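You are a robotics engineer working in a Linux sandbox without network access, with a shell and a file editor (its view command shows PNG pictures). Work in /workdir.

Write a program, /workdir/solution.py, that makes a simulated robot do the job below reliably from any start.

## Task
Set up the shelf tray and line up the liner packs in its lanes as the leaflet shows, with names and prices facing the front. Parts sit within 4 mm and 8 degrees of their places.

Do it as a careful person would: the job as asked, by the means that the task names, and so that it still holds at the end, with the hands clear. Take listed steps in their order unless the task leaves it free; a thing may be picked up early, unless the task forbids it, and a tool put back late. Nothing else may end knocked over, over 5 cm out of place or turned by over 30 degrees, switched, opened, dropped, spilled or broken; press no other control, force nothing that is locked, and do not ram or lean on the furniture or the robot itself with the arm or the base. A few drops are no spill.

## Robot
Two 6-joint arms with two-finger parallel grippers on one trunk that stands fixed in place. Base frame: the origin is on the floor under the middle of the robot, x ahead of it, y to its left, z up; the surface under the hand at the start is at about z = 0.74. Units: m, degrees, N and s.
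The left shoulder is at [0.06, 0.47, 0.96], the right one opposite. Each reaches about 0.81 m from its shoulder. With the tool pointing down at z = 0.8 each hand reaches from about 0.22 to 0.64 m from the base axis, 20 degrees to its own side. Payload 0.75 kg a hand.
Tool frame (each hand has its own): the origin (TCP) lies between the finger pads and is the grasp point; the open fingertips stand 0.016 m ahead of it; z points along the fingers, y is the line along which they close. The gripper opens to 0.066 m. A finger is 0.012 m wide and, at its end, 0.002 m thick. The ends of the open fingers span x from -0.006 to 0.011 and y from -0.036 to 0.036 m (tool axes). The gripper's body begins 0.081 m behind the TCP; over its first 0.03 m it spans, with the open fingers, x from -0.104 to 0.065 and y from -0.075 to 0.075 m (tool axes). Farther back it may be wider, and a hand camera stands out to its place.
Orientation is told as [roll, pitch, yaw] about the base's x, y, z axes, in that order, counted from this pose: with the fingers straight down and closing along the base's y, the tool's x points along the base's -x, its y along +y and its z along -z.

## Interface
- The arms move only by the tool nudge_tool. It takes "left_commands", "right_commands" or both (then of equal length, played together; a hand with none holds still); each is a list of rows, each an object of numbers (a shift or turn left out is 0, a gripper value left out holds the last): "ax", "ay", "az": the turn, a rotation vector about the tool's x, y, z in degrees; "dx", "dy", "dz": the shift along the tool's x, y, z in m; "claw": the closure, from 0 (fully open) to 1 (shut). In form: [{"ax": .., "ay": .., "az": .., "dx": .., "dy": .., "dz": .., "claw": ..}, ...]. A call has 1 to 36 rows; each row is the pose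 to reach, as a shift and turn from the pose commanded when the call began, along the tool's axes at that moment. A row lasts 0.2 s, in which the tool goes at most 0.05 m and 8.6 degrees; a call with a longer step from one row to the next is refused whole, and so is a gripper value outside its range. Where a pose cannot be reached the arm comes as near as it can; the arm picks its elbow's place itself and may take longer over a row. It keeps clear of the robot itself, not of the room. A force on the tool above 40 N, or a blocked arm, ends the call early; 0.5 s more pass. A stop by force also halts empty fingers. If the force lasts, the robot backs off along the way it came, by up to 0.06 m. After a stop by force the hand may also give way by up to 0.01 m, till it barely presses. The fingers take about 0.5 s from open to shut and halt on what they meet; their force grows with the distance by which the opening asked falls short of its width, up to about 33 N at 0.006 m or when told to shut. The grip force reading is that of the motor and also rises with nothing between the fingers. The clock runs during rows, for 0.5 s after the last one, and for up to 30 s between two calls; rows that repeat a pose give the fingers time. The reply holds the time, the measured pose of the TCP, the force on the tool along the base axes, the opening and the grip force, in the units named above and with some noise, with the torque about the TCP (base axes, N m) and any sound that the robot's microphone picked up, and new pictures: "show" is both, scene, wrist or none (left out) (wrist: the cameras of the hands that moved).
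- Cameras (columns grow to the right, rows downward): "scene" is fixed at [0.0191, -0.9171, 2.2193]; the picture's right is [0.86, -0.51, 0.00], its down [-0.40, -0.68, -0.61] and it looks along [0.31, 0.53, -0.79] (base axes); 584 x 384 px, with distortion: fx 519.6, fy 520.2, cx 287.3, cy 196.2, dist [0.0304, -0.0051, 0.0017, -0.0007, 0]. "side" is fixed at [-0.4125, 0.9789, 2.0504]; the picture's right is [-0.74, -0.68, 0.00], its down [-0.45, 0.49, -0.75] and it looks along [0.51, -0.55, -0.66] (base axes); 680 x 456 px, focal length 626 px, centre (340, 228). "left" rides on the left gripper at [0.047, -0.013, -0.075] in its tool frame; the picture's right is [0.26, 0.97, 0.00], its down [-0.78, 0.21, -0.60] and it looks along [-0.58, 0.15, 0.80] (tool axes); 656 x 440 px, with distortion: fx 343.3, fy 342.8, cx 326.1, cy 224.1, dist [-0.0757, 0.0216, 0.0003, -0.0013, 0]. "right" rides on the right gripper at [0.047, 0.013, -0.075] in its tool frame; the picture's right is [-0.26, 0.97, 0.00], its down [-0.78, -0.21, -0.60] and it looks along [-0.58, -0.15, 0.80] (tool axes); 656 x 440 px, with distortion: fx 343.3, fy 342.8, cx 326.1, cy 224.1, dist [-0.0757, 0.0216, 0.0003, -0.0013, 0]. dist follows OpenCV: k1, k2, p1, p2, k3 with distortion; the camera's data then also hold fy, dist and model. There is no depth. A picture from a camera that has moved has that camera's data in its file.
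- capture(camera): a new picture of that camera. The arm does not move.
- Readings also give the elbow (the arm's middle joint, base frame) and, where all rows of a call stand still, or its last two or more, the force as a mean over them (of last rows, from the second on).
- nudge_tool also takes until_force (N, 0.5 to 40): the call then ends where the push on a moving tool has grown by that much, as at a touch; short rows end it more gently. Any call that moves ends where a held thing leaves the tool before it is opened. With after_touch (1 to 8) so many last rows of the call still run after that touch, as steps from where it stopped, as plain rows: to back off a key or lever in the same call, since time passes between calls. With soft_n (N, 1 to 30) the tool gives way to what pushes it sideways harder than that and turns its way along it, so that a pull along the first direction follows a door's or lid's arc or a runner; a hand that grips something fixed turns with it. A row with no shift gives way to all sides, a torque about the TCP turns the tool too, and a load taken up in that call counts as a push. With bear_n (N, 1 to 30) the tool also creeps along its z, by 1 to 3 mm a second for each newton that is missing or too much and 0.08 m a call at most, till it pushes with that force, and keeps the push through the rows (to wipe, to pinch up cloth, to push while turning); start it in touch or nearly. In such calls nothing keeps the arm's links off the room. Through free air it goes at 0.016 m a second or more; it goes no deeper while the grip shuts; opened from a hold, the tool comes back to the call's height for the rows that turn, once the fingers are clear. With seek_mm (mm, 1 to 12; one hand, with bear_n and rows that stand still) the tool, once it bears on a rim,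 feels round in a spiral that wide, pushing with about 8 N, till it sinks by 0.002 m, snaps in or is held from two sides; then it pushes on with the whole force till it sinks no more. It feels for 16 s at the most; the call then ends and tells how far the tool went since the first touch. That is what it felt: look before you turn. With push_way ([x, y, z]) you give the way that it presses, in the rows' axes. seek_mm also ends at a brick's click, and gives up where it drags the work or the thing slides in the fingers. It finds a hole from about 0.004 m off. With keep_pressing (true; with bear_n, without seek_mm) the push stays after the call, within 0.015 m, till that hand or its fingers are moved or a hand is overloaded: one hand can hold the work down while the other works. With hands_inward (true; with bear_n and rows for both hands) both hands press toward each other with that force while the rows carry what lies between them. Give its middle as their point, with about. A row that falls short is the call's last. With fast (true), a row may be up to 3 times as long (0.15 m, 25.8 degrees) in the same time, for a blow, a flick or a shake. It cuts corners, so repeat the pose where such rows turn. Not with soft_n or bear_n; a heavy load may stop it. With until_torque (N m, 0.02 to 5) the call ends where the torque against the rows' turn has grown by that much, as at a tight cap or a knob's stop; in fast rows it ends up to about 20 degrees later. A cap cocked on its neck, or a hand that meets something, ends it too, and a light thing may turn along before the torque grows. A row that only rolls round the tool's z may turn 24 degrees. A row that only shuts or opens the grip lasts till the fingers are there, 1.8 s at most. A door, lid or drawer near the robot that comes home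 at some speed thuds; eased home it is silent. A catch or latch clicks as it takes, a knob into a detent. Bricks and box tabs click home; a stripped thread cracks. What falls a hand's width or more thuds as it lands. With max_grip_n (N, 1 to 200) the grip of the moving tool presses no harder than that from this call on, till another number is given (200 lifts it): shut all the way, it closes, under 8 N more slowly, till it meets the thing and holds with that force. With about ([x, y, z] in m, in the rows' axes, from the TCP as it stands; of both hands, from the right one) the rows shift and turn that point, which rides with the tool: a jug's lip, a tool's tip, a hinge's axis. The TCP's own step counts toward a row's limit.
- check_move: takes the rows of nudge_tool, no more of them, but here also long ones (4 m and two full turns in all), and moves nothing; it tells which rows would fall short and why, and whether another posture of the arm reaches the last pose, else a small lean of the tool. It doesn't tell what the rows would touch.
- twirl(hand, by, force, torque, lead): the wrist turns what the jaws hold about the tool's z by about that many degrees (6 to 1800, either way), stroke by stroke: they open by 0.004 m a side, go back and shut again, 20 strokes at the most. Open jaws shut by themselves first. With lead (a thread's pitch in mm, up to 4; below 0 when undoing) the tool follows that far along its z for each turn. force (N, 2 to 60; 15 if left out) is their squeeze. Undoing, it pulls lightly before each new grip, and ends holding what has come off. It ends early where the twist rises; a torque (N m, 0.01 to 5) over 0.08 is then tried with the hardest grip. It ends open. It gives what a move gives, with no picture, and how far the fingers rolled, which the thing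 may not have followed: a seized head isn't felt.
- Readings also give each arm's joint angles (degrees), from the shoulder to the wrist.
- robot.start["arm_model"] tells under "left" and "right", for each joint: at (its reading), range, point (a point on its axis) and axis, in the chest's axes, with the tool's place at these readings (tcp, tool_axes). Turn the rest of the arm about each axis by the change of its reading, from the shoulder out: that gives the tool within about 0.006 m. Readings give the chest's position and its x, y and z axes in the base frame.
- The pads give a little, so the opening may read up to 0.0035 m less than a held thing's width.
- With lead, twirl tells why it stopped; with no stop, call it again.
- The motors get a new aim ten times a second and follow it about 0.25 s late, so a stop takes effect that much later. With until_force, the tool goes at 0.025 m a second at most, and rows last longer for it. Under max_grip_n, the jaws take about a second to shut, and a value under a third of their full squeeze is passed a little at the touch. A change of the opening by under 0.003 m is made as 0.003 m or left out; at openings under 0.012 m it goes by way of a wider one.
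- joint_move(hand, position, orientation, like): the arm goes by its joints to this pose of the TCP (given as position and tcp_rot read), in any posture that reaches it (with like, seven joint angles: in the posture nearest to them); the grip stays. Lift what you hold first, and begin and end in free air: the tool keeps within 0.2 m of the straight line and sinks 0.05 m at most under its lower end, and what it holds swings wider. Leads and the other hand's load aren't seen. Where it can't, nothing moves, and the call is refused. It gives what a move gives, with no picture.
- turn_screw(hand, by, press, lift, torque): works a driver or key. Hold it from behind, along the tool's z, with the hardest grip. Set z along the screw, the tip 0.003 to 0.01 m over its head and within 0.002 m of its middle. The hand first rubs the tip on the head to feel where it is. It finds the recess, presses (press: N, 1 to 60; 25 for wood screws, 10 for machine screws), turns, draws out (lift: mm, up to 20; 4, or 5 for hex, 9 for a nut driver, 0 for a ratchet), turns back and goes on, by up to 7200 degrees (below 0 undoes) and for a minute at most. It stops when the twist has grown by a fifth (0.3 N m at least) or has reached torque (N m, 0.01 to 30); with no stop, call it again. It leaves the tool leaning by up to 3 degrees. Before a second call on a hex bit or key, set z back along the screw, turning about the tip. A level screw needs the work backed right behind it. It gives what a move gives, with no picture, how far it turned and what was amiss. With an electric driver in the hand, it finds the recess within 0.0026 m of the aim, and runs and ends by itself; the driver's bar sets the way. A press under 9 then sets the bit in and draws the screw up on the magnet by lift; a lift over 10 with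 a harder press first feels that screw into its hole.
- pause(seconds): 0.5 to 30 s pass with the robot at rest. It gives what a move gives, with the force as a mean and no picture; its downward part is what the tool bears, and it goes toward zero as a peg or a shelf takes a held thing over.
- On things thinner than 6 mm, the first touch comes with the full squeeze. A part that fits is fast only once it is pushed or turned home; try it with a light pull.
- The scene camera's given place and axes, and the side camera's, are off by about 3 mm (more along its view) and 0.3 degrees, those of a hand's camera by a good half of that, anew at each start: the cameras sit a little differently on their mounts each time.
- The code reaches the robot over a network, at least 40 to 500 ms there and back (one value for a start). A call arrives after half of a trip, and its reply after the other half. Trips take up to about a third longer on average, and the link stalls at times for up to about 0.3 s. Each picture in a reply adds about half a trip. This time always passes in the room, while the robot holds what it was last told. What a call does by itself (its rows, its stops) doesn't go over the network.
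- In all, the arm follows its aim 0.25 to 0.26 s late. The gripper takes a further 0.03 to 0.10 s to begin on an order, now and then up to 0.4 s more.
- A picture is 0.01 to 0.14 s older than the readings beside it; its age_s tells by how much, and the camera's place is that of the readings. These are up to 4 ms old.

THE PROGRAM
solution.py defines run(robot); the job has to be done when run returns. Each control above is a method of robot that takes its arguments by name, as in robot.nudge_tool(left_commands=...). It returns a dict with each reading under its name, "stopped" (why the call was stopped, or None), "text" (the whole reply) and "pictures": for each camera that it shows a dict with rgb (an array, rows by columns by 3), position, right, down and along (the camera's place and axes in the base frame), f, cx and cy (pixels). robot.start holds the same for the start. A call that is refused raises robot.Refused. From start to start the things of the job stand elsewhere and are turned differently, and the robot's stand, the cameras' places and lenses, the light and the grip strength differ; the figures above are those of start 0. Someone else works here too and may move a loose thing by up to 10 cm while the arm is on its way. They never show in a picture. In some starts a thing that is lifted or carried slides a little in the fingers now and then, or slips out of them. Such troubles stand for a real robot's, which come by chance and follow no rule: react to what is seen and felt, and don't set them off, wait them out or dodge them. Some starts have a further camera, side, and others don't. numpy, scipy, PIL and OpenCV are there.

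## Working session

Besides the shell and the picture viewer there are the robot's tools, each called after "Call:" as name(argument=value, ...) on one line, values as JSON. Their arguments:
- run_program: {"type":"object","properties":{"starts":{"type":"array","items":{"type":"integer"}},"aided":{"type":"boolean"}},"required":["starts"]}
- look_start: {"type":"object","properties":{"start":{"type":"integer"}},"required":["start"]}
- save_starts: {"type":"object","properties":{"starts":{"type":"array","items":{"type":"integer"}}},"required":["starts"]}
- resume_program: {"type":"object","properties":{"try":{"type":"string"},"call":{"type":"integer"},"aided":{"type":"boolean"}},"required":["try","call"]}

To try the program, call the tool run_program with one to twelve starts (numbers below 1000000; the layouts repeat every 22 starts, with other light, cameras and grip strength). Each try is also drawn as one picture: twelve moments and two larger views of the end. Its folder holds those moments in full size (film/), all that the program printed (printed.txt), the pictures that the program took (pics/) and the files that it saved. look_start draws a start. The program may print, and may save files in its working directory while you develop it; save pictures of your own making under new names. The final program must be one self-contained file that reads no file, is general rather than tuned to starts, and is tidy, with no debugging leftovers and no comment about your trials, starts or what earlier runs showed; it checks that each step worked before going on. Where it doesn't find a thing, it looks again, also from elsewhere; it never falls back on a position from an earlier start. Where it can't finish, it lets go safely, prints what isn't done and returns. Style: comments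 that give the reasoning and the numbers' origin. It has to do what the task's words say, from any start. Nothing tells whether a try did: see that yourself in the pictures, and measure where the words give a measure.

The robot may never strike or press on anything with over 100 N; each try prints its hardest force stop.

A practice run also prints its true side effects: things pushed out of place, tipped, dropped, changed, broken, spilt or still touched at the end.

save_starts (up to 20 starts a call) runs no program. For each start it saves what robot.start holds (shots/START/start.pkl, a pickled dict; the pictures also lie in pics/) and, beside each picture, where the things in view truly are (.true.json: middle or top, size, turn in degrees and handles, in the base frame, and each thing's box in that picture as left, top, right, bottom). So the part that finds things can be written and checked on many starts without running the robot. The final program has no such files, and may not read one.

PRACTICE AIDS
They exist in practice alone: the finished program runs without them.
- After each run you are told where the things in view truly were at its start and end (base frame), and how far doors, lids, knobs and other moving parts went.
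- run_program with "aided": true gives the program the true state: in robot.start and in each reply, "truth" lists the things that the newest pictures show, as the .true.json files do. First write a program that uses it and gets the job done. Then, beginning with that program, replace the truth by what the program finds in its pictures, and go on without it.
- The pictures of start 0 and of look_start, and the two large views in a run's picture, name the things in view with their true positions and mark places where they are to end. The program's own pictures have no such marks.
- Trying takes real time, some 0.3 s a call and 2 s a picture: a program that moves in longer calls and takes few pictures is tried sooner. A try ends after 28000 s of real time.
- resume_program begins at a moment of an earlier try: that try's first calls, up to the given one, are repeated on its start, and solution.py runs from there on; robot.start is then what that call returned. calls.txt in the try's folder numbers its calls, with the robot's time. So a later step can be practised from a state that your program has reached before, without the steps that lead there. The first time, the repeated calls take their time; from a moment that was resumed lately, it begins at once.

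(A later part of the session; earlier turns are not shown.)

```bash
cd /workdir; cat src/d_fit.py src/e_find.py
```

```text
# ---------------------------------------------------------------- fitting shapes to pictures

def camera_pose(picture):
    axes = np.array([picture["right"], picture["down"], picture["along"]], float).T
    return pose(Rotation.from_matrix(axes).as_matrix(), picture["position"])


class View:
    """A picture with its lens and the frame of its camera."""

    def __init__(self, picture, frame=None):
        self.frame = frame or Frame(camera_pose(picture))
        self.f = np.array([picture["f"], picture.get("fy", picture["f"])], float)
        self.centre = np.array([picture["cx"], picture["cy"]], float)
        self.dist = np.array(picture.get("dist", np.zeros(5)), float)
        self.rgb = cv2.GaussianBlur(np.asarray(picture["rgb"], np.float32), (0, 0), 0.7)
        self.free = np.ones(self.rgb.shape[:2], bool)

    def eye(self):
        return self.frame.world()[:3, 3]

    def pixels(self, local):
        depth = np.maximum(local[..., 2], 1e-3)
        x, y = local[..., 0] / depth, local[..., 1] / depth
        k1, k2, p1, p2, k3 = self.dist
        r2 = np.minimum(x * x + y * y, 2)       # the lens polynomial only holds inside the picture
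        radial = 1 + r2 * (k1 + r2 * (k2 + r2 * k3))
        u = x * radial + 2 * p1 * x * y + p2 * (r2 + 2 * x * x)
        v = y * radial + 2 * p2 * x * y + p1 * (r2 + 2 * y * y)
        return np.stack([u, v], -1) * self.f + self.centre

    def project(self, points):
        return self.pixels(apply(inv(self.frame.world()), points))

    def rays(self, uv):
        K = np.array([[self.f[0], 0, self.centre[0]], [0, self.f[1], self.centre[1]], [0, 0, 1]])
        xy = cv2.undistortPoints(np.asarray(uv, float).reshape(-1, 1, 2), K, self.dist).reshape(-1, 2)
        return np.c_[xy, np.ones(len(xy))] @ self.frame.world()[:3, :3].T

    def shows(self, uv, margin=3):
        h, w = self.free.shape
        u, v = uv[..., 0], uv[..., 1]
        inside = (u > margin) & (u < w - 1 - margin) & (v > margin) & (v < h - 1 - margin)
        return inside & self.free[np.clip(v, 0, h - 1).astype(int), np.clip(u, 0, w - 1).astype(int)]

    def sees(self, points, things):
        """Which of the points are in the picture and not behind one of the things."""
        return self.shows(self.project(points)) & (cast(things, self.eye(), points - self.eye())[0] > 0.99)

    def colours(self, things, pitch):
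        """The colour that the things give to every pitch-th pixel, or -1."""
        h, w = self.free.shape
        grid = np.stack(np.meshgrid(np.arange(pitch // 2, w, pitch), np.arange(pitch // 2, h, pitch)), -1)
        return cast(things, self.eye(), self.rays(grid))[1].reshape(grid.shape[:2])

    def hide(self, things, margin=6):
        """Leaves the pixels of these things out of all measurements."""
        hit = (self.colours(things, 4) >= 0).astype(np.uint8)
        hit = cv2.resize(hit, self.free.shape[::-1], interpolation=cv2.INTER_NEAREST)
        self.free &= cv2.dilate(hit, np.ones((2 * margin + 1,) * 2)) == 0


def sample(image, uv):
    uv = uv.astype(np.float32)
    return cv2.remap(image, uv[..., 0], uv[..., 1], cv2.INTER_LINEAR, borderMode=cv2.BORDER_REPLICATE)


def evolve(score, first, later, rounds):
    """A random search for the best of six standard normal numbers; score(candidates, round) rates many at once."""
    random = np.random.default_rng(0)
    candidates = random.normal(size=(first, 6))
    candidates[0] = 0
    for k in range(rounds):
        best = candidates[np.argsort(0.5 * (candidates ** 2).sum(1) - score(candidates, k))[:30]]
        # New candidates lie round the best ones, scattered as these differ among themselves.
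        a, b, c = (best[random.integers(n, size=later)] for n in (15, 30, 30))
        candidates = np.r_[best, a + 0.5 * (b - c) + random.normal(size=a.shape) * 0.1 * 0.78 ** k]
    return best[0]


class Outline:
    """Points on the visible outlines of some things, with the change of colour expected across them."""

    def __init__(self, view, things, scene):
        self.view, self.things = view, things
        found = [self.silhouette(i) for i in range(len(things))]
        self.thing, self.local, along, outward, own = (np.concatenate(column) for column in zip(*found))
        if not len(own):
            return
        points = self.points()
        uv = view.project(points)
        tangent = view.project(points + 1e-4 * along) - uv
        normal = unit(tangent[:, ::-1] * (1, -1) + 1e-12)
        normal *= np.sign(((view.project(points + 1e-4 * outward) - uv) * normal).sum(1))[:, None]
        depth = apply(inv(view.frame.world()), points)[:, 2]
        # One ray just inside the outline tells that it is visible, two outside what lies behind it.
        rays = view.rays(np.concatenate([uv + k * normal for k in (-0.3, 1.0, 2.5)]))
        distance, colour = (a.reshape(3, -1) for a in cast(scene, view.eye(), rays))
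        keep = ((colour[0] == own) & (np.abs(distance[0] - depth) < 0.01 + 0.03 * depth) & (colour[1] >= 0)
                & (colour[1] == colour[2]) & (distance[1] > depth - 0.006) & CONTRAST[own, colour[1]].any(1))
        self.thing, self.local, self.normal = self.thing[keep], self.local[keep], normal[keep]
        self.contrast = CONTRAST[own, colour[1]][keep]

    def silhouette(self, i, spacing=4):
        shape, T = self.things[i].shape, self.things[i].world()
        to_camera = inv(self.view.frame.world()) @ T
        sight = inv(to_camera)[:3, 3] - shape.a
        edges = np.nonzero(((sight * shape.n1).sum(1) > 0) != ((sight * shape.n2).sum(1) > 0))[0]
        run = shape.b - shape.a
        counts = (np.linalg.norm(run[edges], axis=1) / (0.7 * MM)).astype(int) + 1
        e, n = np.repeat(edges, counts), np.repeat(counts, counts)
        along = (np.arange(len(e)) - np.repeat(np.cumsum(counts) - counts, counts) + 0.5) / n
        local = shape.a[e] + along[:, None] * run[e]
        seen = apply(to_camera, local)
        uv = self.view.pixels(seen)
        length = np.linalg.norm(self.view.pixels(apply(to_camera, local + run[e] / n[:, None])) - uv, axis=1)
        length = np.minimum(length, spacing) * (self.view.shows(uv) & (seen[:, 2] > 0.02))
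        pick = np.nonzero(np.diff(np.cumsum(length) // spacing, prepend=0))[0]
        e = e[pick]
        return (np.full(len(e), i), local[pick], unit(run[e]) @ T[:3, :3].T,
                (shape.n1[e] + shape.n2[e]) @ T[:3, :3].T, shape.colour[shape.solid[e]])

    def points(self):
        T = np.array([thing.world() for thing in self.things])[self.thing]
        return np.einsum("nij,nj->ni", T[:, :3, :3], self.local) + T[:, :3, 3]

    def linearise(self, frame):
        """The points' pixels, and their change (n, 2, 6) with a small step of a frame."""
        points, T = self.points(), frame.world()
        uv = self.view.project(points)
        by_shift = np.stack([(self.view.project(points + 1e-6 * e) - uv) / 1e-6 for e in np.eye(3)], -1)
        by_turn = np.cross((points - T[:3, 3])[:, None], by_shift)
        sign = -1 if self.view.frame.within(frame) and not self.things[0].within(frame) else 1
        return uv, sign * np.concatenate([by_shift @ T[:3, :3], by_turn @ T[:3, :3]], -1)

    def measure(self, reach):
        """Finds the edge that goes with each point, up to reach pixels off, and how clear it is (0 to 1)."""
        uv = self.view.project(self.points())
        offsets = np.arange(-reach - 1, reach + 1.01, 0.5)
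        line = uv[:, None] + offsets[:, None] * self.normal[:, None]
        rgb, way = sample(self.view.rgb, line), unit(self.contrast)[:, None]
        # The ratio of colours picks the edge in any light; their difference places it without bias.
        ratio = (np.log((rgb[:, 4:] + 10) / (rgb[:, :-4] + 10)) * way).sum(2) * self.view.shows(line[:, 2:-2], 1)
        slope = ((rgb[:, 4:] - rgb[:, :-4]) / (rgb[:, -1:] + 10) * way).sum(2)
        offsets, rows = offsets[2:-2], np.arange(len(uv))
        j = (ratio * np.exp(-0.5 * (offsets / reach) ** 2)).argmax(1)
        for _ in range(2):
            j = np.clip(j, 1, len(offsets) - 2)
            j = j - 1 + np.argmax([slope[rows, j + k] for k in (-1, 0, 1)], 0)
        peak = (j > 0) & (j < len(offsets) - 1)
        j = np.clip(j, 1, len(offsets) - 2)
        a, b, c = (slope[rows, j + k] for k in (-1, 0, 1))
        offset = offsets[j] + 0.5 * np.clip(0.5 * (a - c) / np.minimum(a - 2 * b + c, -1e-8), -1, 1)
        self.edge = uv + offset[:, None] * self.normal
        strength = ratio[rows, j] / np.linalg.norm(self.contrast, axis=1)
        self.clarity = np.clip(4 * strength, 0, 1) * peak * (ratio[rows, j] > 0.05)

    def misfit(self):
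        return ((self.view.project(self.points()) - self.edge) * self.normal).sum(1)


class Fit:
    """Moves a frame, within its prior covariance, so that the things' outlines lie on the picture's edges.

    The frame is that of the things or of the camera. It is put back unless the fit is good: share is the part
    of the outline that lies on an edge, count the number of such points.
    """

    def __init__(self, view, things, scene, frame, prior, least=0.6):
        self.view, self.frame, self.start = view, frame, frame.T
        self.root, self.covariance = np.linalg.cholesky(prior), prior
        self.share = self.count = 0
        slack = 1.75 if COLOUR_NAMES.index("black") in things[0].shape.colour else 1     # glossy black edges wander
        for reach in (None, 5, 3.5, 2.5, 2):
            if reach in (None, 5, 2.5):
                self.outline = Outline(view, things, scene)
            if len(self.outline.thing) < 10:
                break
            self.refine(reach * slack) if reach else self.search()
        else:
            on_edge = (np.abs(self.outline.misfit()) < 1.2 * slack) & (self.outline.clarity > 0.3)
            self.share, self.count = on_edge.mean(), on_edge.sum()
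        self.moved = difference(self.start, frame.T)
        self.good = self.share >= least and self.count >= (12 if things[0].shape.half.max() < 0.03 else 20)     # tickets are small
        if not self.good:
            frame.T = self.start

    def search(self):
        """Scores random poses from the whole prior, on ever sharper pictures."""
        uv, J = self.outline.linearise(self.frame)
        k = np.unique(np.linspace(0, len(uv) - 1, 250).astype(int))
        uv, J, contrast, normal = uv[k], J[k] @ self.root, self.outline.contrast[k], self.outline.normal[k]
        way = contrast / (contrast ** 2).sum(1)[:, None]
        weights = np.c_[way * normal[:, :1], way * normal[:, 1:]].astype(np.float32)
        scatter = np.sqrt(6 * np.mean(J ** 2))
        logs, (h, w) = np.log(self.view.rgb + 10), self.view.free.shape

        def score(candidates, k):
            blur = max(min(scatter / 4, 6) * 0.78 ** k, 1.3)
            image = cv2.GaussianBlur(logs, (0, 0), blur)
            gradient = np.dstack([cv2.Sobel(image, -1, 1, 0), cv2.Sobel(image, -1, 0, 1)]) * self.view.free[..., None]
            gradient[[0, -1]] = gradient[:, [0, -1]] = 0
            u = np.clip(uv[:, 0] + candidates @ J[:, 0].T + 0.5, 0, w - 1).astype(int)
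            v = np.clip(uv[:, 1] + candidates @ J[:, 1].T + 0.5, 0, h - 1).astype(int)
            # Sobel's gain is 8; a blurred edge of the expected contrast has the slope 0.4 / blur.
            match = np.einsum("pnc,nc->pn", gradient[v, u], weights) * (blur / 3.2)
            return np.clip(match, -0.15, 0.6).sum(1)

        if scatter > 1.5:
            self.frame.T = self.start @ step(self.root @ evolve(score, 3000 if scatter > 10 else 800, 600, 8))

    def refine(self, reach):
        outline = self.outline
        outline.measure(reach)
        for _ in range(4):
            uv, J = outline.linearise(self.frame)
            J, r = np.einsum("ni,nik->nk", outline.normal, J) @ self.root, ((uv - outline.edge) * outline.normal).sum(1)
            # Neighbouring points err alike, so each counts as if it were half the reach off.
            w = outline.clarity / (1 + (r / (0.3 * reach)) ** 2) ** 2 / (0.5 * reach) ** 2
            left = np.linalg.inv(np.eye(6) + J.T @ (J * w[:, None]))
            slope = np.linalg.solve(self.root, difference(self.start, self.frame.T)) + J.T @ (w * r)
            self.frame.T = self.frame.T @ step(-self.root @ left @ slope)
        self.covariance = self.root @ left @ self.root.T


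def fit_print(view, pack, scene, prior, least_seen=0.6):
    """Moves a pack so that the print on its top matches the picture. Returns the correlation, or 0 if poor."""
    root, start, others = np.linalg.cholesky(prior), pack.world(), [t for t in scene if t is not pack]
    to_camera = inv(view.frame.world()) @ start
    pixels_per_mm = view.f[0] * MM / np.linalg.norm(apply(to_camera, pack.height * Z))

    def matcher(blur, pitch, at, channel, waves_only=False):
        points, rgb = (a.reshape(-1, 3) for a in pack_print(pack.kind, blur, pitch))
        seen = view.sees(apply(start @ step(root @ at), points), others)
        if seen.mean() < least_seen * (0.5 if waves_only else 1):
            return None
        points, expected = points[seen], channel(rgb[seen])
        image = channel(cv2.GaussianBlur(view.rgb, (0, 0), 0.8 * blur * pixels_per_mm))
        # Light falls unevenly on the dome: plain slopes are taken out of both picture and print.
        across = points[:, 1:2] == np.unique(points[:, 1]) if waves_only else np.c_[np.ones(len(points)), points[:, 1]]
        slopes = np.linalg.qr(np.c_[across, points[:, 0]])[0]
        # Behind the waves nothing is printed lighter than the film, so what is lighter there is a highlight.
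        lettered = points[:, 1] > -9 * MM
        film = lettered & (expected >= np.median(expected[lettered]))
        expected = unit(expected - slopes @ (slopes.T @ expected))

        def compare(candidates):
            x = candidates @ root.T
            moved = points @ Rotation.from_rotvec(x[:, 3:]).as_matrix().transpose(0, 2, 1) + x[:, None, :3]
            values = sample(image, view.pixels(apply(to_camera, moved))).astype(float)
            values[:, lettered] = np.minimum(values[:, lettered], np.median(values[:, film], 1, keepdims=True))
            return unit(values - values @ slopes @ slopes.T + 1e-9), expected
        return compare

    # Hue tells the print from other edges; green, which is sharper, then places it.
    by_hue = matcher(2.0, 3.0, np.zeros(6), lambda rgb: -tint(pack.kind, rgb))
    if not by_hue:
        return 0
    found = evolve(lambda candidates, _: 200 * np.dot(*by_hue(candidates)), 800, 200, 8)
    by_green = matcher(1.2, 1.5, found, lambda rgb: rgb[..., 1])
    if not by_green:
        return 0

    def residuals(candidates):
        values, expected = by_green(candidates)
        return np.c_[30 * (values - expected * (values @ expected)[:, None]), 0.25 * candidates]

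    def slopes(z):
        return (residuals(z + 0.03 * np.eye(6)) - residuals(z - 0.03 * np.eye(6))).T / 0.06

    # The loss discounts highlights on the film.
    found = least_squares(lambda z: residuals(z[None])[0], found, slopes, loss="soft_l1", f_scale=0.3, max_nfev=15).x
    # A straight coloured edge can match the stripes of the print, but not what varies along them.
    by_waves = matcher(1.2, 1.5, found, lambda rgb: -tint(pack.kind, rgb), waves_only=True)
    if not by_waves:
        return 0
    hue, green, waves = (np.dot(*compare(found[None]))[0] for compare in (by_hue, by_green, by_waves))
    if hue + green < 1.24 or waves < 0.35:
        return 0
    pack.put(start @ step(root @ found), pack.parent)
    return (hue + green + waves) / 3


# ---------------------------------------------------------------- finding things without a guess

def ground(centre, half, pitch, z):
    """A level grid of points; columns run along x and rows along y."""
    x, y = np.meshgrid(*(c + np.arange(-h, h, pitch) for c, h in zip(centre, half)))
    return np.dstack([x, y, np.full(x.shape, z)])


def sweep(image, template, grid, yaws, least, faint=0.25):
    """Places in a picture from above where a template matches, best first: (correlation, pose on the mat)."""
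    (h, w), found = image.shape[:2], []
    size, image, middle = int(np.hypot(h, w)), image - np.median(image, (0, 1)), (np.array(template.shape[1::-1]) - 1) / 2
    # Some grain is added, so that patterns as faint as that share of the template's don't match.
    grain = np.random.default_rng(0).normal(0, faint * template.std((0, 1)), (size, size) + image.shape[2:])
    for yaw in yaws:
        M = cv2.getRotationMatrix2D((w / 2, h / 2), float(yaw), 1)
        M[:, 2] += (size - w) / 2, (size - h) / 2
        turned = cv2.warpAffine(image, M, (size, size)) + grain
        match = cv2.matchTemplate(turned.astype(np.float32), template.astype(np.float32), cv2.TM_CCOEFF_NORMED)
        for v, u in zip(*np.nonzero((match > least) & (match == cv2.dilate(match, np.ones((9, 9)))))):
            column, row = cv2.invertAffineTransform(M) @ np.r_[(u, v) + middle, 1]
            x, y, _ = grid[0, 0] + column * (grid[0, 1] - grid[0, 0]) + row * (grid[1, 0] - grid[0, 0])
            found.append((match[v, u], flat(x, y, MAT_TOP, yaw)))
    return sorted(found, key=lambda f: -f[0])


def find_tray(view, tray, scene):
    """Looks for the empty tray and moves it there. It faces the robot, so 30 degrees either way will do."""
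    pitch = 4 * MM
    model = ground((0, 0), (0.162, 0.118), pitch / 2, 0)
    colour = tray.shape.cast(5 * Z, model.reshape(-1, 3) - 5 * Z)[1].reshape(model.shape[:2])
    template = LOG_COLOURS[np.where(colour < 0, COLOUR_NAMES.index("mat"), colour), 2]
    template = cv2.resize(cv2.GaussianBlur(template, (0, 0), 1.5), None, fx=0.5, fy=0.5, interpolation=cv2.INTER_AREA)
    grid = ground((0.55, 0), (0.4, 0.6), pitch, MAT_TOP + FLOOR * MM)
    image = np.log(sample(view.rgb[..., 2], view.project(grid)) + 10)
    for _, tray.T in sweep(image, template, grid, range(-30, 31, 3), 0.45)[:12]:
        if Fit(view, [tray], scene, tray, spread((6, 6, 0.1), (0.01, 0.01, 2))).good:
            return True
    return False


ON_MAT = spread((3, 3, 0.3), (0.1, 0.1, 4))


def find_packs(view, scene):
    """Packs whose top is seen steeply enough that it can't be taken for the front, which has the same print."""
    z = MAT_TOP + 60 * MM
    radius = min(view.eye()[2] - z, 0.25)
    grid = ground(view.eye(), (radius + 0.04,) * 2, 1.5 * MM, z)
    uv, candidates, packs = view.project(grid), [], []
    for kind in PRINTS:
        image = tint(kind, sample(view.rgb, uv)) * view.shows(uv)
        template = tint(kind, pack_print(kind, 1.3, 1.5)[1])
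        for match, T in sweep(image, template, grid, np.arange(0, 360, 7.5), 0.6)[:30]:
            candidates.append((match, Part(kind, T @ shift(y=1 * MM))))     # the print's middle is 1 mm ahead
    for _, pack in sorted(candidates, key=lambda c: -c[0]):
        top = apply(pack.T, box((-20, 0, 20), (-15, 0, 15), (60,)))
        known = np.mean(cast(packs, view.eye(), top - view.eye())[1] >= 0) > 0.6
        rosy = np.median(tint("rose pack", sample(view.rgb, view.project(top)[None]))) > 0.3
        if (not known and rosy == (pack.kind == "rose pack") and np.linalg.norm((pack.T[:3, 3] - view.eye())[:2]) < radius
                and fit_print(view, pack, scene, ON_MAT, least_seen=0.9) > 0.65):
            packs.append(pack)
    return packs


def support(scene, point):
    """The height and the colour of the tray's floor, the mat or the table, whichever is under a point."""
    tray, mat = (np.abs(apply(inv(thing.world()), point)[:2]) for thing in scene[:2])
    if (tray < (0.146, 0.102)).all():
        return MAT_TOP + FLOOR * MM, "white"
    return (MAT_TOP, "mat") if (mat < (0.17, 0.43)).all() else (MAT_TOP - 8 * MM, "table")


def edges(rgb, pitch):
    """What changes within a few mm in a picture from above, capped: shade drops out, and highlights count little."""
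    fine, coarse = (cv2.GaussianBlur(np.log(rgb + 10), (0, 0), blur * MM / pitch) for blur in (1.2, 4))
    return np.clip(fine - coarse, -0.15, 0.15)


def match_pack(view, pack, scene, radius, least, anew=True):
    """Moves a pack that may have fallen over to where its upper face and the ground round that match a steep view.

    It is sought within a radius: anew in all rests and yaws, else as it is. Returns whether a match was that good.
    """
    rests, yaws, pitch = range(5), np.arange(0, 360, 6), 2 * MM       # both ends look alike
    if not anew:
        rests, yaws, pitch = [pack.rest()], pack.yaw() + np.arange(-14, 15, 2), 1 * MM
    others = [thing for thing in scene if isinstance(thing, Part) and thing is not pack]
    found, (x, y) = [], np.meshgrid(np.arange(-41.75, 42, 0.5), np.arange(-35.75, 36, 0.5))
    z, behind = support(scene, pack.middle())
    for rest in rests:
        half = np.abs(RESTS[rest]) @ pack.size / 2
        inside = (np.abs(x) < min(half[0] / MM, 35)) & (np.abs(y) < half[1] / MM - 0.5)     # the ends taper
        template = edges(np.where(inside[..., None], pack_face(pack.kind, rest, x, y), COLOURS[behind]), 0.5 * MM)
        template = cv2.resize(template, None, fx=0.5 * MM / pitch, fy=0.5 * MM / pitch, interpolation=cv2.INTER_AREA)
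        grid = ground(pack.middle(), (radius + 0.055,) * 2, pitch, z + 2 * half[2])
        uv, rays = view.project(grid), grid.reshape(-1, 3) - view.eye()
        free = view.shows(uv) & (cast(others, view.eye(), rays)[1] < 0).reshape(uv.shape[:2])
        for match, T in sweep(edges(sample(view.rgb, uv), pitch) * free[..., None], template, grid, yaws, least, 0.8):
            if all(np.linalg.norm(T[:2, 3] - other.middle()[:2]) > 45 * MM for other in others if other.is_pack):
                found.append((match * template.std() ** 0.5, pack.resting(shift(z=z - MAT_TOP) @ T, rest)))    # a bare end fits part of any face
                break
    if found:
        pack.put(max(found, key=lambda f: f[0])[1], pack.parent)
    return bool(found)


def shows_price(view, ticket):
    """Whether a ticket's -y face is in view and has a price on it: dark between blank margins of the right hue."""
    T = ticket.world()
    price, margins = (sample(view.rgb, view.project(apply(T, box(x, (-1.5,), range(14, 21))))[None]).mean((0, 1))
                      for x in (range(-10, 11), (-23, -22, -21, 21, 22, 23)))
    return (unit(apply(inv(T), view.eye()))[1] < -0.15 and price[1] < 0.75 * margins[1]
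            and (tint("rose pack", margins) > 0.3) == (ticket.kind == "rose ticket"))


def likeness(view, scene):
    """For each colour of the plates, a picture that is high where pixels differ from the mat in that direction."""
    logs = np.log(view.rgb + 10)
    on_mat = view.colours(scene, 8) == COLOUR_NAMES.index("mat")
    red, green, blue = np.moveaxis(logs - np.median(logs[4::8, 4::8][on_mat | (on_mat.sum() < 20)], 0), 2, 0)
    coloured = 1.5 * np.maximum(np.hypot(red - green, blue - green) - 0.12, 0)
    # Wood is yellower than the mat by 0.3 and redder by 0.2, which mustn't count.
    return {"teal": np.maximum(green - red, 0), "yellow": np.maximum(green - blue, 0.3),
            "rose": np.maximum(red - green, 0.2), "black": np.maximum(-green - coloured, 0), "plain": green - coloured}


def face_is(view, plate, like):
    """Whether a plate's face has its colour all over. Seen edge on, a black one mirrors the mat and doesn't pass."""
    uv = view.project(apply(plate.world(), box(np.linspace(-0.45, 0.45, 10) * plate.length / MM, (0,),
                                               np.array([0.5, 0.7, 0.9]) * plate.height / MM)))
    return np.mean((sample(like, uv[None])[0] > 0.35) | ~view.shows(uv)) > 0.8


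def find_plates(view, scene, kinds):
    """Upright plates and tickets: a thin strip of ground above which all is in their colour, from foot to top."""
    plates, images = [], likeness(view, scene)
    grid = ground(view.eye(), (0.36, 0.36), 2 * MM, MAT_TOP)
    for kind in sorted(kinds, key=lambda kind: KINDS[kind][3] in ("black", "plain")):       # hues are surer than greys
        length, _, height, colour = KINDS[kind]
        image = cv2.dilate(images[colour].astype(np.float32), np.ones((3, 3)))
        heights = (height,) if colour == "plain" else (12, 0.7 * height, height)
        pixels = [view.project(grid + z * MM * Z) for z in heights]
        seen = np.all([view.shows(uv) for uv in pixels], 0)
        foot = np.min([sample(image, uv) for uv in pixels], 0)
        strips = cv2.morphologyEx(foot, cv2.MORPH_TOPHAT, np.ones((11, 11))) * seen
        for level in (0.45, 0.3, 0.15):
            count, pieces = cv2.connectedComponents((strips > level).astype(np.uint8))
            for k in np.nonzero(np.bincount(pieces.ravel(), minlength=count)[1:] > 0.4 * length)[0] + 1:
                plate = fit_strip(view, kind, grid[pieces == k][:, :2], scene + plates)
                if plate and (shows_price(view, plate) if kind.endswith("ticket") else face_is(view, plate, images[colour])):
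                    plates.append(plate)
    return plates


def fit_strip(view, kind, points, scene):
    """The plate that stands on a strip of ground, if its outline is there in the picture. Its -y faces the camera."""
    length = KINDS[kind][0]
    along = np.linalg.eigh(np.cov(points.T))[1][:, 1]
    offsets = (points - points.mean(0)) @ np.array([along, along[::-1] * (-1, 1)]).T
    seen, width = np.ptp(offsets, axis=0) / MM
    middle = points.mean(0) + along * (offsets[:, 0].min() + offsets[:, 0].max()) / 2
    along *= np.sign(along[::-1] * (-1, 1) @ (middle - view.eye()[:2]))
    plate = Part(kind, flat(*middle, MAT_TOP, np.arctan2(*along[::-1]) / DEG))
    known = scene[:1] + [thing for thing in scene if isinstance(thing, Part)]       # the tray comes first
    if not (0.65 * length < seen < length + 25 and width < 22) or clearance([plate], known) < 2 * MM:
        return None
    prior = spread((3 + abs(length - seen) / 2, 2 + width / 4, 0.2), (1, 0.1, 400 / seen))
    fit = Fit(view, [plate], scene + [plate], plate, prior, least=0.75)
    return plate if fit.good and fit.covariance[0, 0] < (2 * MM) ** 2 and clearance([plate], known) > 2 * MM else None
```

```bash
cd /workdir; cat mk.sh; ls dev | tr '\n' ' '; echo; cat dev/ed.py; cat dev/off.py; cat dev/t72.py; cat dev/t54.py; cat dev/t70.py; ls runs | tr '\n' ' '; df -h . | tail -1
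```

```text
#!/bin/bash
# mk.sh 'python text defining run'
cd /workdir; cat src/[a-z]_*.py dev/harness.py > solution.py; echo "$1" >> solution.py; python3 -c "import ast;ast.parse(open('solution.py').read())"
arm0.py ba.pkl ba.py base.py cal.pkl cal009.pkl e1.py e2.py ed.py ef.py fake.py geo.py grab.py harness.py kin.py mounts.pkl moves.py off.py pics.py plan1.py plan2.py plan3.py t1.py t10.py t11.py t12.py t13.py t14.py t15.py t16.py t17.py t18.pkl t18.py t19.py t2.py t20.py t21.py t22.py t23.py t24.py t25.py t26.py t27.py t28.py t29.py t3.py t30.py t31.py t32.py t33.py t34.py t35.py t36.py t37.py t38.py t4.py t40.py t41.py t42.py t43.py t44.py t45.py t46.py t47.py t48.py t49.py t5.py t50.py t51.py t52.py t53.py t54.py t55.py t6.py t60.py t61.py t62.py t63.py t64.py t65.py t66.py t67.py t68.py t69.py t7.py t70.py t71.py t72.py t8.py t9.py tl.py traym.py vz.py x_body.txt 
def sub(f,a,b,n=1):
    f='/workdir/'+f; s=open(f).read(); assert s.count(a)==n or (n==0 and a in s),(f,a,s.count(a)); open(f,'w').write(s.replace(a,b))
def between(f,a,b,new):
    """replaces from the start of a up to (not including) b; b=None: to the end"""
    f='/workdir/'+f; s=open(f).read(); assert s.count(a)==1,(f,a,s.count(a)); i=s.index(a); j=len(s) if b is None else s.index(b,i+len(a))
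    open(f,'w').write(s[:i]+new+s[j:])
# offline helper: exec src + harness
exec(open('/workdir/dev/vz.py').read())
exec(open('/workdir/dev/harness.py').read())
def load(run): return pickle.load(open(f'/workdir/runs/{run}/log.pkl','rb'))
def thaw(r): return Logged.thaw(None,r)
def calibrated(run):
    """A job after locate_tray and calibration, replayed."""
    r=Logged(None,run,10**6); DEV['robot']=r; DEV['quiet']=10**6
    job=Job(r); c=pickle.load(open('/workdir/dev/cal009.pkl' if run=='009_start0' else f'/workdir/runs/{run}/cal.pkl','rb'))
    job.tray.T=job.home=c[2]; job.mat.put(job.tray.T@shift(2*MM))
    for a,x in zip(job.arms,c): a.errors,a.doubt,a.mount=x
    return job,r
def views(job,log,a,b):
    for k in range(a,min(b,len(log))):
        n,kw,r=log[k]
        for arm in job.arms:
            if arm.name+'_position' in r: arm.read(r)
        if n=='capture' and kw['camera'] in('left','right'):
            arm=job.arms[kw['camera']=='right']; p=thaw(r)['pictures'][arm.name]
            arm.read_pose(shift(*-arm.camera_shift)@camera_pose(p)@inv(camera_mount(arm.side)))
            yield k,arm,arm.view(p)
def true_plates(job):
    T=job.home
    L=[('divider',38,-160,0),('divider',38,-210,0),('divider',38,-260,0),('back plate',38,-313.5,0),('fence',38,-370,0),('rose ticket',-132,-200,-90),('plain ticket',-132,-310,-90)]
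    return [Part(k,T@flat(x*MM,y*MM,0,a)) for k,x,y,a in L]
def commands(log):
    """(k, side, command rows in joints, q before, q after, reply)"""
    at={};q={}
    def rd(r,h,s): return solve(s,pose(Rotation.from_euler("xyz", r[h + "_tcp_rot"], degrees=True).as_matrix() @ DOWN,r[h+'_position']))
    for k,(n,kw,r) in enumerate(log):
        for h,s in (('left',1),('right',-1)):
            if h+'_position' not in r: continue
            new=rd(r,h,s)
            if n=='joint_move' and kw['hand']==h:
                at[h]=pose(Rotation.from_euler("xyz", kw['orientation'], degrees=True).as_matrix() @ DOWN,kw['position'])
            if n=='nudge_tool' and h+'_commands' in kw:
                Ts=[at[h]@step(np.array([row.get(c,0) for c in ("dx", "dy", "dz", "ax", "ay", "az")])*(1,1,1,DEG,DEG,DEG)) for row in kw[h+'_commands']]
                yield k,s,np.array([solve(s,at[h])]+[solve(s,T) for T in Ts]),q[h],new,r
                at[h]=Ts[-1] if not r['stopped'] else chain(s,new)[2]
            q[h]=new
def jac(s,q):
    T=chain(s,q)[2];J=[]
    for e in np.eye(6):
        U=chain(s,q+1e-4*e)[2];J.append(np.r_[U[:3,3]-T[:3,3],rotvec(U[:3,:3]@T[:3,:3].T)]/(1e-4*DEG))
    return np.array(J).T
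def plot(x,y,c=None,title='',W=400,H=300):
    im=np.full((H,W,3),255,'uint8');x=np.asarray(x,float);y=np.asarray(y,float)
    if not len(x): return im
    lo=np.array([x.min(),y.min()]);hi=np.array([x.max(),y.max()])+1e-9
    P=lambda a,b:(int(30+(a-lo[0])/(hi[0]-lo[0])*(W-40)),int(H-20-(b-lo[1])/(hi[1]-lo[1])*(H-45)))
    cv2.line(im,P(lo[0],0),P(hi[0],0),(200,200,200));cv2.line(im,P(0,lo[1]),P(0,hi[1]),(200,200,200))
    pal=[(255,0,0),(0,0,255),(0,160,0),(0,160,255),(200,0,200),(0,0,0)]
    for i in range(len(x)): cv2.circle(im,P(x[i],y[i]),2,pal[int(c[i])%6 if c is not None else 0],-1)
    cv2.putText(im,f'x {lo[0]:.2f}..{hi[0]:.2f}  y {lo[1]:.2f}..{hi[1]:.2f}',(30,H-4),0,.45,(0,0,0));cv2.putText(im,title,(60,14),0,.5,(0,0,0))
    return im
def torques(s,q,r):
    h='left' if s>0 else 'right'; J=jac(s,q); T=chain(s,q)[2]
    Jw=J[:3]+np.cross(J[3:].T,-HAND*T[:3,2]).T
    return np.r_[(Jw.T@r[h+'_force'])[:3],(J[3:].T@r[h+'_torque'])[3:]]
def at(run,n,state=None):
    """job restored from a checkpoint, arms at their readings of call n; returns job, log"""
    r=Logged(None,run,0); DEV['robot']=r; DEV['quiet']=10**6
    job=restore(r,run,state or n); log=load(run)
    return job,log
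def view_at(job,log,n):
    k=max(k for k in range(n) if 'left_position' in log[k][2]); job.arms[0].read(log[k][2])
    return next(views(job,log,n,n+1))[1:]
def meas(run): return pickle.load(open(f'/workdir/runs/{run}/meas.pkl','rb'))
def rebuild(log,m):
    """(job, arm, view, part) just before a logged measurement"""
    r=Logged.__new__(Logged); r.robot=None; r.log=log[:m['call']+1]; r.old=[]; r.Refused=Exception; r.start=r.last=thaw(log[0][2]); DEV['robot']=r; DEV['quiet']=10**6
    job=Job(r); d=m['before']
    for a,s in zip(job.arms,d['arms']): a.__dict__.update(s); a.tool.T=a.pose_at(a.q)
    job.tray.T,job.home=d['tray'],d['home']; job.mat.put(d['mat'])
    for kind,T,tag,standing in d['parts']:
        p=Part(kind,T,standing); p.parent=job.tray if tag=='tray' else None if tag is None else job.arms[tag].tool; job.parts.append(p)
        if tag in (0,1): job.arms[tag].held=p
    for p,k in zip(job.places,d['places']): p.part=None if k is None else job.parts[k]
    arm=job.arms[m['arm']]; k=max(k for k in range(m['call']+1) if log[k][0]=='capture' and log[k][1]['camera']==arm.name)
    job.truth=log[k][2]['truth']
    return job,arm,arm.view(thaw(log[k][2])['pictures'][arm.name]),None if m['part'] is None else job.parts[m['part']]
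def true_of(job,part):
    c=apply(part.world(),part.height/2*Z); T=[t for t in job.truth if part.kind.split()[-1] in t['name']]
    return min(T,key=lambda t:np.linalg.norm(t['centre']-c)) if T else None
def true_tray(job): return next((t for t in job.truth if 'tray' in t['name']),None)
exec(open('/workdir/dev/off.py').read())
import glob
np.set_printoptions(precision=1)
for run in [f.split('/')[-1] for a in sys.argv[1:] for f in sorted(glob.glob(f'/workdir/runs/{a}*'))]:
    log=load(run);M=meas(run);job,r=calibrated(run);print(run)
    for i,m in enumerate(M):
        if m['part'] is None: continue
        kind,T,tag,_=m['before']['parts'][m['part']]
        if tag not in(0,1) or kind!='divider': continue
        arm=job.arms[tag];k=m['call']
        P=min([p for pl in leaflet_steps(Frame(m['tray']))[1:4] for p in pl.poses()],key=lambda p:np.linalg.norm(difference(p,m['T'])*(1,1,.2,.01,.01,.1)))
        if abs((inv(m['tray'])@P)[1,3])>.01 or tag==0: continue
        s=np.sign(P[0,0]);x=mmdeg(difference(P,m['T']@shift(z=0)))*(s,s,1,s,s,1)
        ks=[j for j in range(k,k-12,-1) if arm.name+'_commands' in log[j][1]][:2];tips=[]
        for j in ks: arm.read(log[j][2]);tips.append(apply(inv(m['tray'])@arm.tool.T,TIP)/MM)
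        tr=log[k][2]['truth']; tray=next((t for t in tr if 'tray' in t['name']),None)
        c=apply(m['T'],21*MM*Z); t=min(tr,key=lambda t:np.linalg.norm(t['centre']-c))
        e=((c-m['tray'][:3,3]+m['tray'][2,3]*Z)-(np.array(t['centre'])-np.r_[tray['centre'][:2],0]))/MM if tray else ''
        print(' ',k,'LR'[tag],'grip %.0f'%(inv(T)[0,3]/MM),'ok' if m['ok'] else 'NO','est',x,'est-true',e,t['tilt'],'| tip',tips[1],'->',tips[0])
exec(open('/workdir/dev/off.py').read())
np.set_printoptions(precision=1)
for run in sys.argv[1:]:
    log=load(run);M=meas(run);print(run)
    for i,m in enumerate(M):
        if m['part'] is None: continue
        kind,T,tag,_=m['before']['parts'][m['part']]
        if tag not in(0,1) or 'pack' in kind: continue
        a=m['before']['arms'][tag];T0=true_pose(1-2*tag,a['q'],a['errors'])@T
        P=min([p for pl in leaflet_steps(Frame(m['tray'])) for p in pl.poses()],key=lambda p:np.linalg.norm(difference(p,m['T'])*(1,1,.2,.01,.01,.1)))
        tr=log[m['call']][2]['truth']; tray=next((t for t in tr if 'tray' in t['name']),None)
        c=apply(m['T'],KINDS[kind][2]*MM/2*Z); t=min(tr,key=lambda t:np.linalg.norm(t['centre']-c))
        e=P[:3,:3].T@(c-m['tray'][:3,3]+m['tray'][2,3]*Z-(np.array(t['centre'])-np.r_[tray['centre'][:2],0]))/MM if tray else ''
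        print(' ',m['call'],kind,'LR'[tag],'q3 %.0f'%a['q'][2],m['ok'],'before',mmdeg(difference(P,T0)),'after',mmdeg(difference(P,m['T'])),'est-true',e)
import re,sys,glob,numpy as np
np.set_printoptions(precision=2,suppress=True)
def nums(s): return np.array(re.findall(r'-?\d+\.?\d*',s),float)
D=[];I1=[];I2=[]
for f in sum([sorted(glob.glob(f'/workdir/runs/{a}*/printed.txt')) for a in sys.argv[1:]],[]):
    L=open(f).read().split('\n')
    get=lambda key:[np.r_[nums(m[1])[:2],nums(m[2])[:2]] for l in L if key in l and 'pack' in l and (m:=re.search(r'pack (?:True |False )?\[(.*?)\] TRUE \[(.*?)\]',l))]
    d,i=get('DONE'),get('INSPECT')
    if len(d)==8 and len(i)==16: D.append(d);I1.append(i[:8]);I2.append(i[8:])
    print(f.split('/')[3],len(d),len(i),'slides',sum('] slide' in l for l in L),'puts',sum('put at' in l for l in L),[l[:70] for l in L if 'FORGET' in l or 'FREE HANDS after S' in l or '!!' in l or 'picked False' in l])
for n,A in (('done',D),('insp1',I1),('insp2',I2)):
    A=np.array(A);print(n,'mean',A.mean((0,1)),'sd',A.std((0,1)),'true-meas sd',(A[...,2:]-A[...,:2]).std((0,1)))
    print('  meas y',A[...,1].mean(0),'\n  true y',A[...,3].mean(0),'\n  meas x',A[...,0].mean(0),'\n  true x',A[...,2].mean(0))
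002_start0 003_start0 004_start0 004_start3 005_start0 006_start0 006_start5 007_start0 007_start5 008_start0 009_start0 010_start0 011_start0 012_start0 013_start0 014_start0 015_start0 016_start0 017_start0 018_start0 019_start0 020_start1 020_start11 020_start2 020_start3 021_start2 022_start1 022_start2 022_start3 022_start4 022_start5 022_start6 023_start3 024_start3 025_start3 026_start1 026_start5 026_start6 026_start7 026_start8 026_start9 027_start9 028_start1 028_start10 028_start12 028_start7 028_start8 028_start9 029_start9 030_start10 030_start12 030_start13 030_start14 030_start15 030_start16 /dev/vda        252G  6.8G   75G   9% /
```

```bash
cd /workdir; ls src; cat src/zz_* 2>/dev/null; ls dev/harness* 2>/dev/null && cat dev/harness*.py
```

```text
a_geo.py
b_shape.py
c_models.py
d_fit.py
e_find.py
f_arm.py
g_job.py
dev/harness.py


# ================================================================ dev harness
import pickle, time, os, glob, traceback
np.set_printoptions(precision=1, suppress=True, linewidth=200)
def mmdeg(x): return np.r_[np.asarray(x)[:3]/MM,np.asarray(x)[3:]/DEG]
class EndOfLog(BaseException): pass
class Logged:
    """Wraps the robot: replays the first calls from a log, records the rest."""
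    def __init__(s, robot, replay=None, n=0):
        s.robot=robot; s.log=[]; s.old=[]; s.Refused=robot.Refused if robot else type('Refused',(Exception,),{})
        if replay:
            d=pickle.load(open(f'/workdir/runs/{replay}/log.pkl','rb')); s.start=s.thaw(d[0][2]); s.old=d[1:n+1]; s.log=[d[0]]
        else:
            s.start=robot.start; s.log=[('start',{},s.freeze(robot.start))]
        s.last=s.start
    def freeze(s,r):
        return dict(r,text=r.get('text','')[-700:] if r.get('stopped') or 'sound' in r.get('text','') else '',pictures={k:dict(p,rgb=cv2.imencode('.png',np.asarray(p['rgb']))[1]) for k,p in r.get('pictures',{}).items()})
    def thaw(s,r): return dict(r,pictures={k:dict(p,rgb=cv2.imdecode(p['rgb'],1)) for k,p in r['pictures'].items()})
    def __getattr__(s,name):
        def call(**kw):
            k=len(s.log)-1
            if k<len(s.old):
                n0,kw0,r=s.old[k]
                if n0!=name or set(kw0)!=set(kw) or any(len(kw0[a])!=len(kw[a]) for a in kw if a.endswith('commands')): print('REPLAY DIVERGES at',k+1,n0,name); raise EndOfLog
                s.log.append(s.old[k]); r=s.thaw(r); s.last=dict(s.last,**r); return r
            if s.robot is None: raise EndOfLog
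            r=getattr(s.robot,name)(**kw); s.log.append((name,kw,s.freeze(r))); s.last=dict(s.last,**r)
            if r.get('stopped'): print(f'  !! call {k+1} stopped:',r['stopped'])
            for line in r['text'].split('\n'):
                if 'sound' in line or 'short' in line or 'reach' in line: print(f'  !! call {k+1}:',line[:200])
            return r
        return call
DEV=dict(robot=None,quiet=0,draw=None)
def main(r): real_run(r)
real_run=globals().get('run')
def ncall(): return len(DEV['robot'].log)-1
def say(*a):
    if ncall()>=DEV['quiet']: print(f'[{ncall()}]',*a,flush=True)
def brief(a):
    if isinstance(a,Arm): return a.name[0].upper()
    if isinstance(a,(Part,Place)): return a.kind+str(np.r_[a.world()[:3,3]/MM,yaw_of(a.world())].round().astype(int).tolist()).replace(' ','')
    return None
def spy(cls,name,after=None,before=None):
    f=getattr(cls,name)
    def g(self,*a,**k):
        if before: before(self,*a,**k)
        r=f(self,*a,**k)
        if after: after(r,self,*a,**k)
        return r
    setattr(cls,name,g)
def truth_of(part):
    c=apply(part.world(),part.height/2*Z); T=[t for t in DEV['robot'].last.get('truth',[]) if part.kind.split()[-1] in t['name']]
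    if not T: return ''
    t=min(T,key=lambda t:np.linalg.norm(t['centre']-c)); return f"true-est {(t['centre']-c)/MM} yaw {t['yaw']} tilt {t['tilt']}"
def fit_done(r,self,view,things,scene,frame,prior,least=.6):
    what=things[0].kind if isinstance(things[0],Part) else 'tray' if len(things)==1 else 'fingers'
    say(f'    fit {what} {"ok" if self.good else "BAD"} {self.share:.2f} n={self.count} moved',mmdeg(self.moved),'sd',mmdeg(np.sqrt(np.diag(self.covariance)))) if DEV.get('fits') or (not self.good and DEV.get('bad')) else None
    if DEV['draw'] and ncall()>=DEV['quiet']: DEV['draw'](view,self,what)
spy(Fit,'__init__',fit_done)
spy(Job,'locate_tray',lambda r,s: say('tray at',s.tray.T[:2,3]/MM,yaw_of(s.tray.T)))
spy(Job,'calibrate',lambda r,s,a: say('calibrated',a.name,a.errors[:6],a.errors[6:9]/MM,'mount',mmdeg(difference(camera_mount(a.side),a.mount))))
spy(Job,'survey',lambda r,s,*a,**k: say('survey ->',len(s.parts),'missing',s.missing()))
spy(Job,'drag_tray',lambda r,s,goal,*a,**k: say('tray off goal by',mmdeg(difference(goal,s.tray.T))))
spy(Job,'measure',lambda r,s,v,arm,p: say('   measure',arm.name[0],r,brief(p),'held' if p.parent in[a.tool for a in s.arms] else '',truth_of(p)) if DEV.get('more') or not r else None)
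def grip_text(G): return f'tip {apply(G,TIP)/MM} tilt {np.degrees(np.arctan2(G[0,2],-G[2,2])):.0f} lean {np.degrees(np.arcsin(G[2,1])):.0f} cam {G[2,0]:.1f}'
spy(Job,'grasp',before=lambda s,arm,p,G: say('grasp',brief(arm),brief(p),grip_text(G)),after=lambda r,s,arm,p,G: say('  picked',r,'gap',round(arm.gap/MM,1)) if DEV.get('more') or not r else None)
spy(Job,'put',before=lambda s,arm,p,g: say(' put at',(inv(s.tray.T)@g)[:3,3]/MM,grip_text(inv(p.T))))
spy(Job,'release',lambda r,s,arm,p,T: say('  released',brief(p),truth_of(p) if p in s.parts else 'LOST'))
def fill_done(r,s,pl):
    if ncall()>DEV.get('fill0',0): say('DONE',pl.kind,mmdeg(pl.offset(pl.part)),truth_rel(pl),'t',DEV['robot'].last['time'])
spy(Job,'fill',fill_done,lambda s,pl: DEV.update(fill0=ncall()))
spy(Arm,'line',lambda r,s,T,*a,**k: say('      line',s.name[0],'z %.0f'%((apply(T,TIP)[2]-MAT_TOP)/MM),'miss',s.miss(T,TIP)/MM,rotvec(s.tool.T[:3,:3]@T[:3,:3].T)/DEG,'F',DEV['robot'].last[s.name+'_force']) if DEV.get('lines') else None)
def dev_run(robot,main,replay=None,n=0,**opts):
    DEV.update(opts); DEV['robot']=r=Logged(robot,replay,n); DEV['quiet']=opts.get('quiet',n); t0=time.process_time()
    try: main(r)
    except EndOfLog: print('end of log')
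    except Exception: traceback.print_exc(file=__import__('sys').stdout)
    finally:
        print('calls',ncall(),'time',r.last['time'],'cpu',round(time.process_time()-t0))
        if robot: pickle.dump(r.log,open('log.pkl','wb')); pickle.dump(DEV.get('meas',[]),open('meas.pkl','wb'))
def save_cal(job): pickle.dump([(a.errors,a.doubt,a.mount) for a in job.arms]+[job.home],open('cal.pkl','wb'))
def save_fit(view,fit,what):
    im=(255*(np.clip(view.rgb[...,::-1],0,255)/255.)**0.7).astype('uint8').copy(); o=fit.outline
    T=fit.frame.T; fit.frame.T=fit.start@step(fit.moved)
    if len(o.thing):
        m=o.misfit() if hasattr(o,'edge') and len(o.edge)==len(o.thing) else None
        for i,p in enumerate(view.project(o.points())):
            c=(0,255,255) if m is None else ((0,255,0) if abs(m[i])<1.2 and o.clarity[i]>0.3 else (0,0,255))
            cv2.circle(im,tuple(np.round(p*16).astype(int)),14,c,-1,cv2.LINE_AA,4)
    fit.frame.T=T; cv2.putText(im,f'{what} {fit.share:.2f} {fit.count}',(5,40),0,.7,(0,255,255),2)
    DEV['nfit']=DEV.get('nfit',0)+1; os.makedirs('fits',exist_ok=True); cv2.imwrite(f'fits/{ncall():04d}_{DEV["nfit"]:03d}_{what.replace(" ","")}.jpg',im)
ARM_STATE='errors doubt mount bias drag claw command command_known q gap'.split()
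def checkpoint(job):
    if any(a.held for a in job.arms): return
    d=dict(arms=[{k:getattr(a,k) for k in ARM_STATE} for a in job.arms],tray=job.tray.T,mat=job.mat.world(),home=job.home,
           parts=[(p.kind,p.world(),p.parent is job.tray,p.shape is SHAPES[p.kind,True]) for p in job.parts],
           places=[job.parts.index(p.part) if p.part else None for p in job.places])
    os.makedirs('states',exist_ok=True); pickle.dump(d,open(f'states/{ncall()}.pkl','wb'))
def restore(r,run,n):
    """The job as it stood after call n of a try."""
    job=Job(r); d=pickle.load(open(f'/workdir/runs/{run}/states/{n}.pkl','rb'))
    r.log=pickle.load(open(f'/workdir/runs/{run}/log.pkl','rb'))[:n+1]
    for a,s in zip(job.arms,d['arms']): a.__dict__.update(s); a.tool.T=a.pose_at(a.q)
    job.tray.T,job.home=d['tray'],d['home']; job.mat.put(d['mat']); job.searched=True
    for kind,T,inside,standing in d['parts']:
        p=Part(kind,T,standing); p.put(T,job.tray if inside else None); job.parts.append(p)
    for p,k in zip(job.places,d['places']): p.part=None if k is None else job.parts[k]
    return job
spy(Job,'prepare',lambda r,s: save_cal(s))
def inspected(r,s,places):
    for pl in places:
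        if pl.part: say('INSPECT',pl.kind,pl.filled(),mmdeg(pl.offset(pl.part)),truth_rel(pl))
spy(Job,'inspect',inspected)
spy(Job,'free_hands',before=lambda s: say('FREE HANDS after',repr(__import__('sys').exc_info()[1])))
spy(Job,'forget',before=lambda s,p: say('FORGET',brief(p),'held' if p in[a.held for a in s.arms] else ''))
def truth_rel(pl):
    # the true offset of the nearest thing of that kind from the place, in the tray's frame, from the newest pictures
    seen={};tray=None
    for n,kw,r in DEV['robot'].log[::-1]:
        if not r.get('pictures') or not r.get('truth'): continue
        tray=tray or next((t for t in r['truth'] if 'tray' in t['name']),None)
        if not tray: continue
        T=flat(*tray['centre'][:2],MAT_TOP,tray['yaw']+90)@pl.T; c=apply(T,KINDS[pl.kind][2]*MM/2*Z)
        for t in r['truth']:
            if pl.kind.split()[-1] in t['name'] and np.linalg.norm(t['centre']-c)<.02: return f"TRUE {(T[:3,:3].T@(t['centre']-c))/MM} yaw {t['yaw']} tilt {t['tilt']}"
    return ''
for _n in ('fill','pull_tray','push_tray','prepare','inspect'): spy(Job,_n,lambda r,s,*a: checkpoint(s))
def snapshot(job):
    tag=lambda p: 'tray' if p.parent is job.tray else None if p.parent is None else [a.tool for a in job.arms].index(p.parent)
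    return dict(arms=[{k:getattr(a,k) for k in ('errors','mount','q','gap')} for a in job.arms],tray=job.tray.T,mat=job.mat.world(),home=job.home,
                parts=[(p.kind,p.T,tag(p),p.shape is SHAPES[p.kind,True]) for p in job.parts],places=[job.parts.index(p.part) if p.part in job.parts else None for p in job.places])
def m0(s,v,arm,p=None): DEV.setdefault('meas',[]).append(dict(call=ncall(),arm=s.arms.index(arm),part=s.parts.index(p) if p in s.parts else None,before=snapshot(s),by=__import__('sys')._getframe(2).f_code.co_name))
def m1(r,s,v,arm,p=None): DEV['meas'][-1].update(ok=bool(r),tray=s.tray.T,T=p.world() if p else None)
spy(Job,'measure',m1,m0); spy(Job,'see_tray',m1,m0)

spy(Job,'push',before=lambda s,pl,arm,G: say('push',arm.name,mmdeg(pl.offset(pl.part)),grip_text(G)))
spy(Job,'slide',before=lambda s,p,g: say('slide',[mmdeg(pl.offset(p)) for pl in s.places if pl.part is p]))
def go_on(run,n):
    def main(r):
        job=restore(r,run,n)
        try:
            if not any(p.part for p in job.places): job.insist(job.pull_tray)
            if not job.places[12].part: job.complete(job.places[:-3]); job.insist(job.push_tray)
            job.complete(job.places)
        except Stuck as e: print('STUCK',e)
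        job.free_hands()
        for a in job.arms: job.park(a)
        print([p.kind for p in job.places if not p.filled()])
    return main
```

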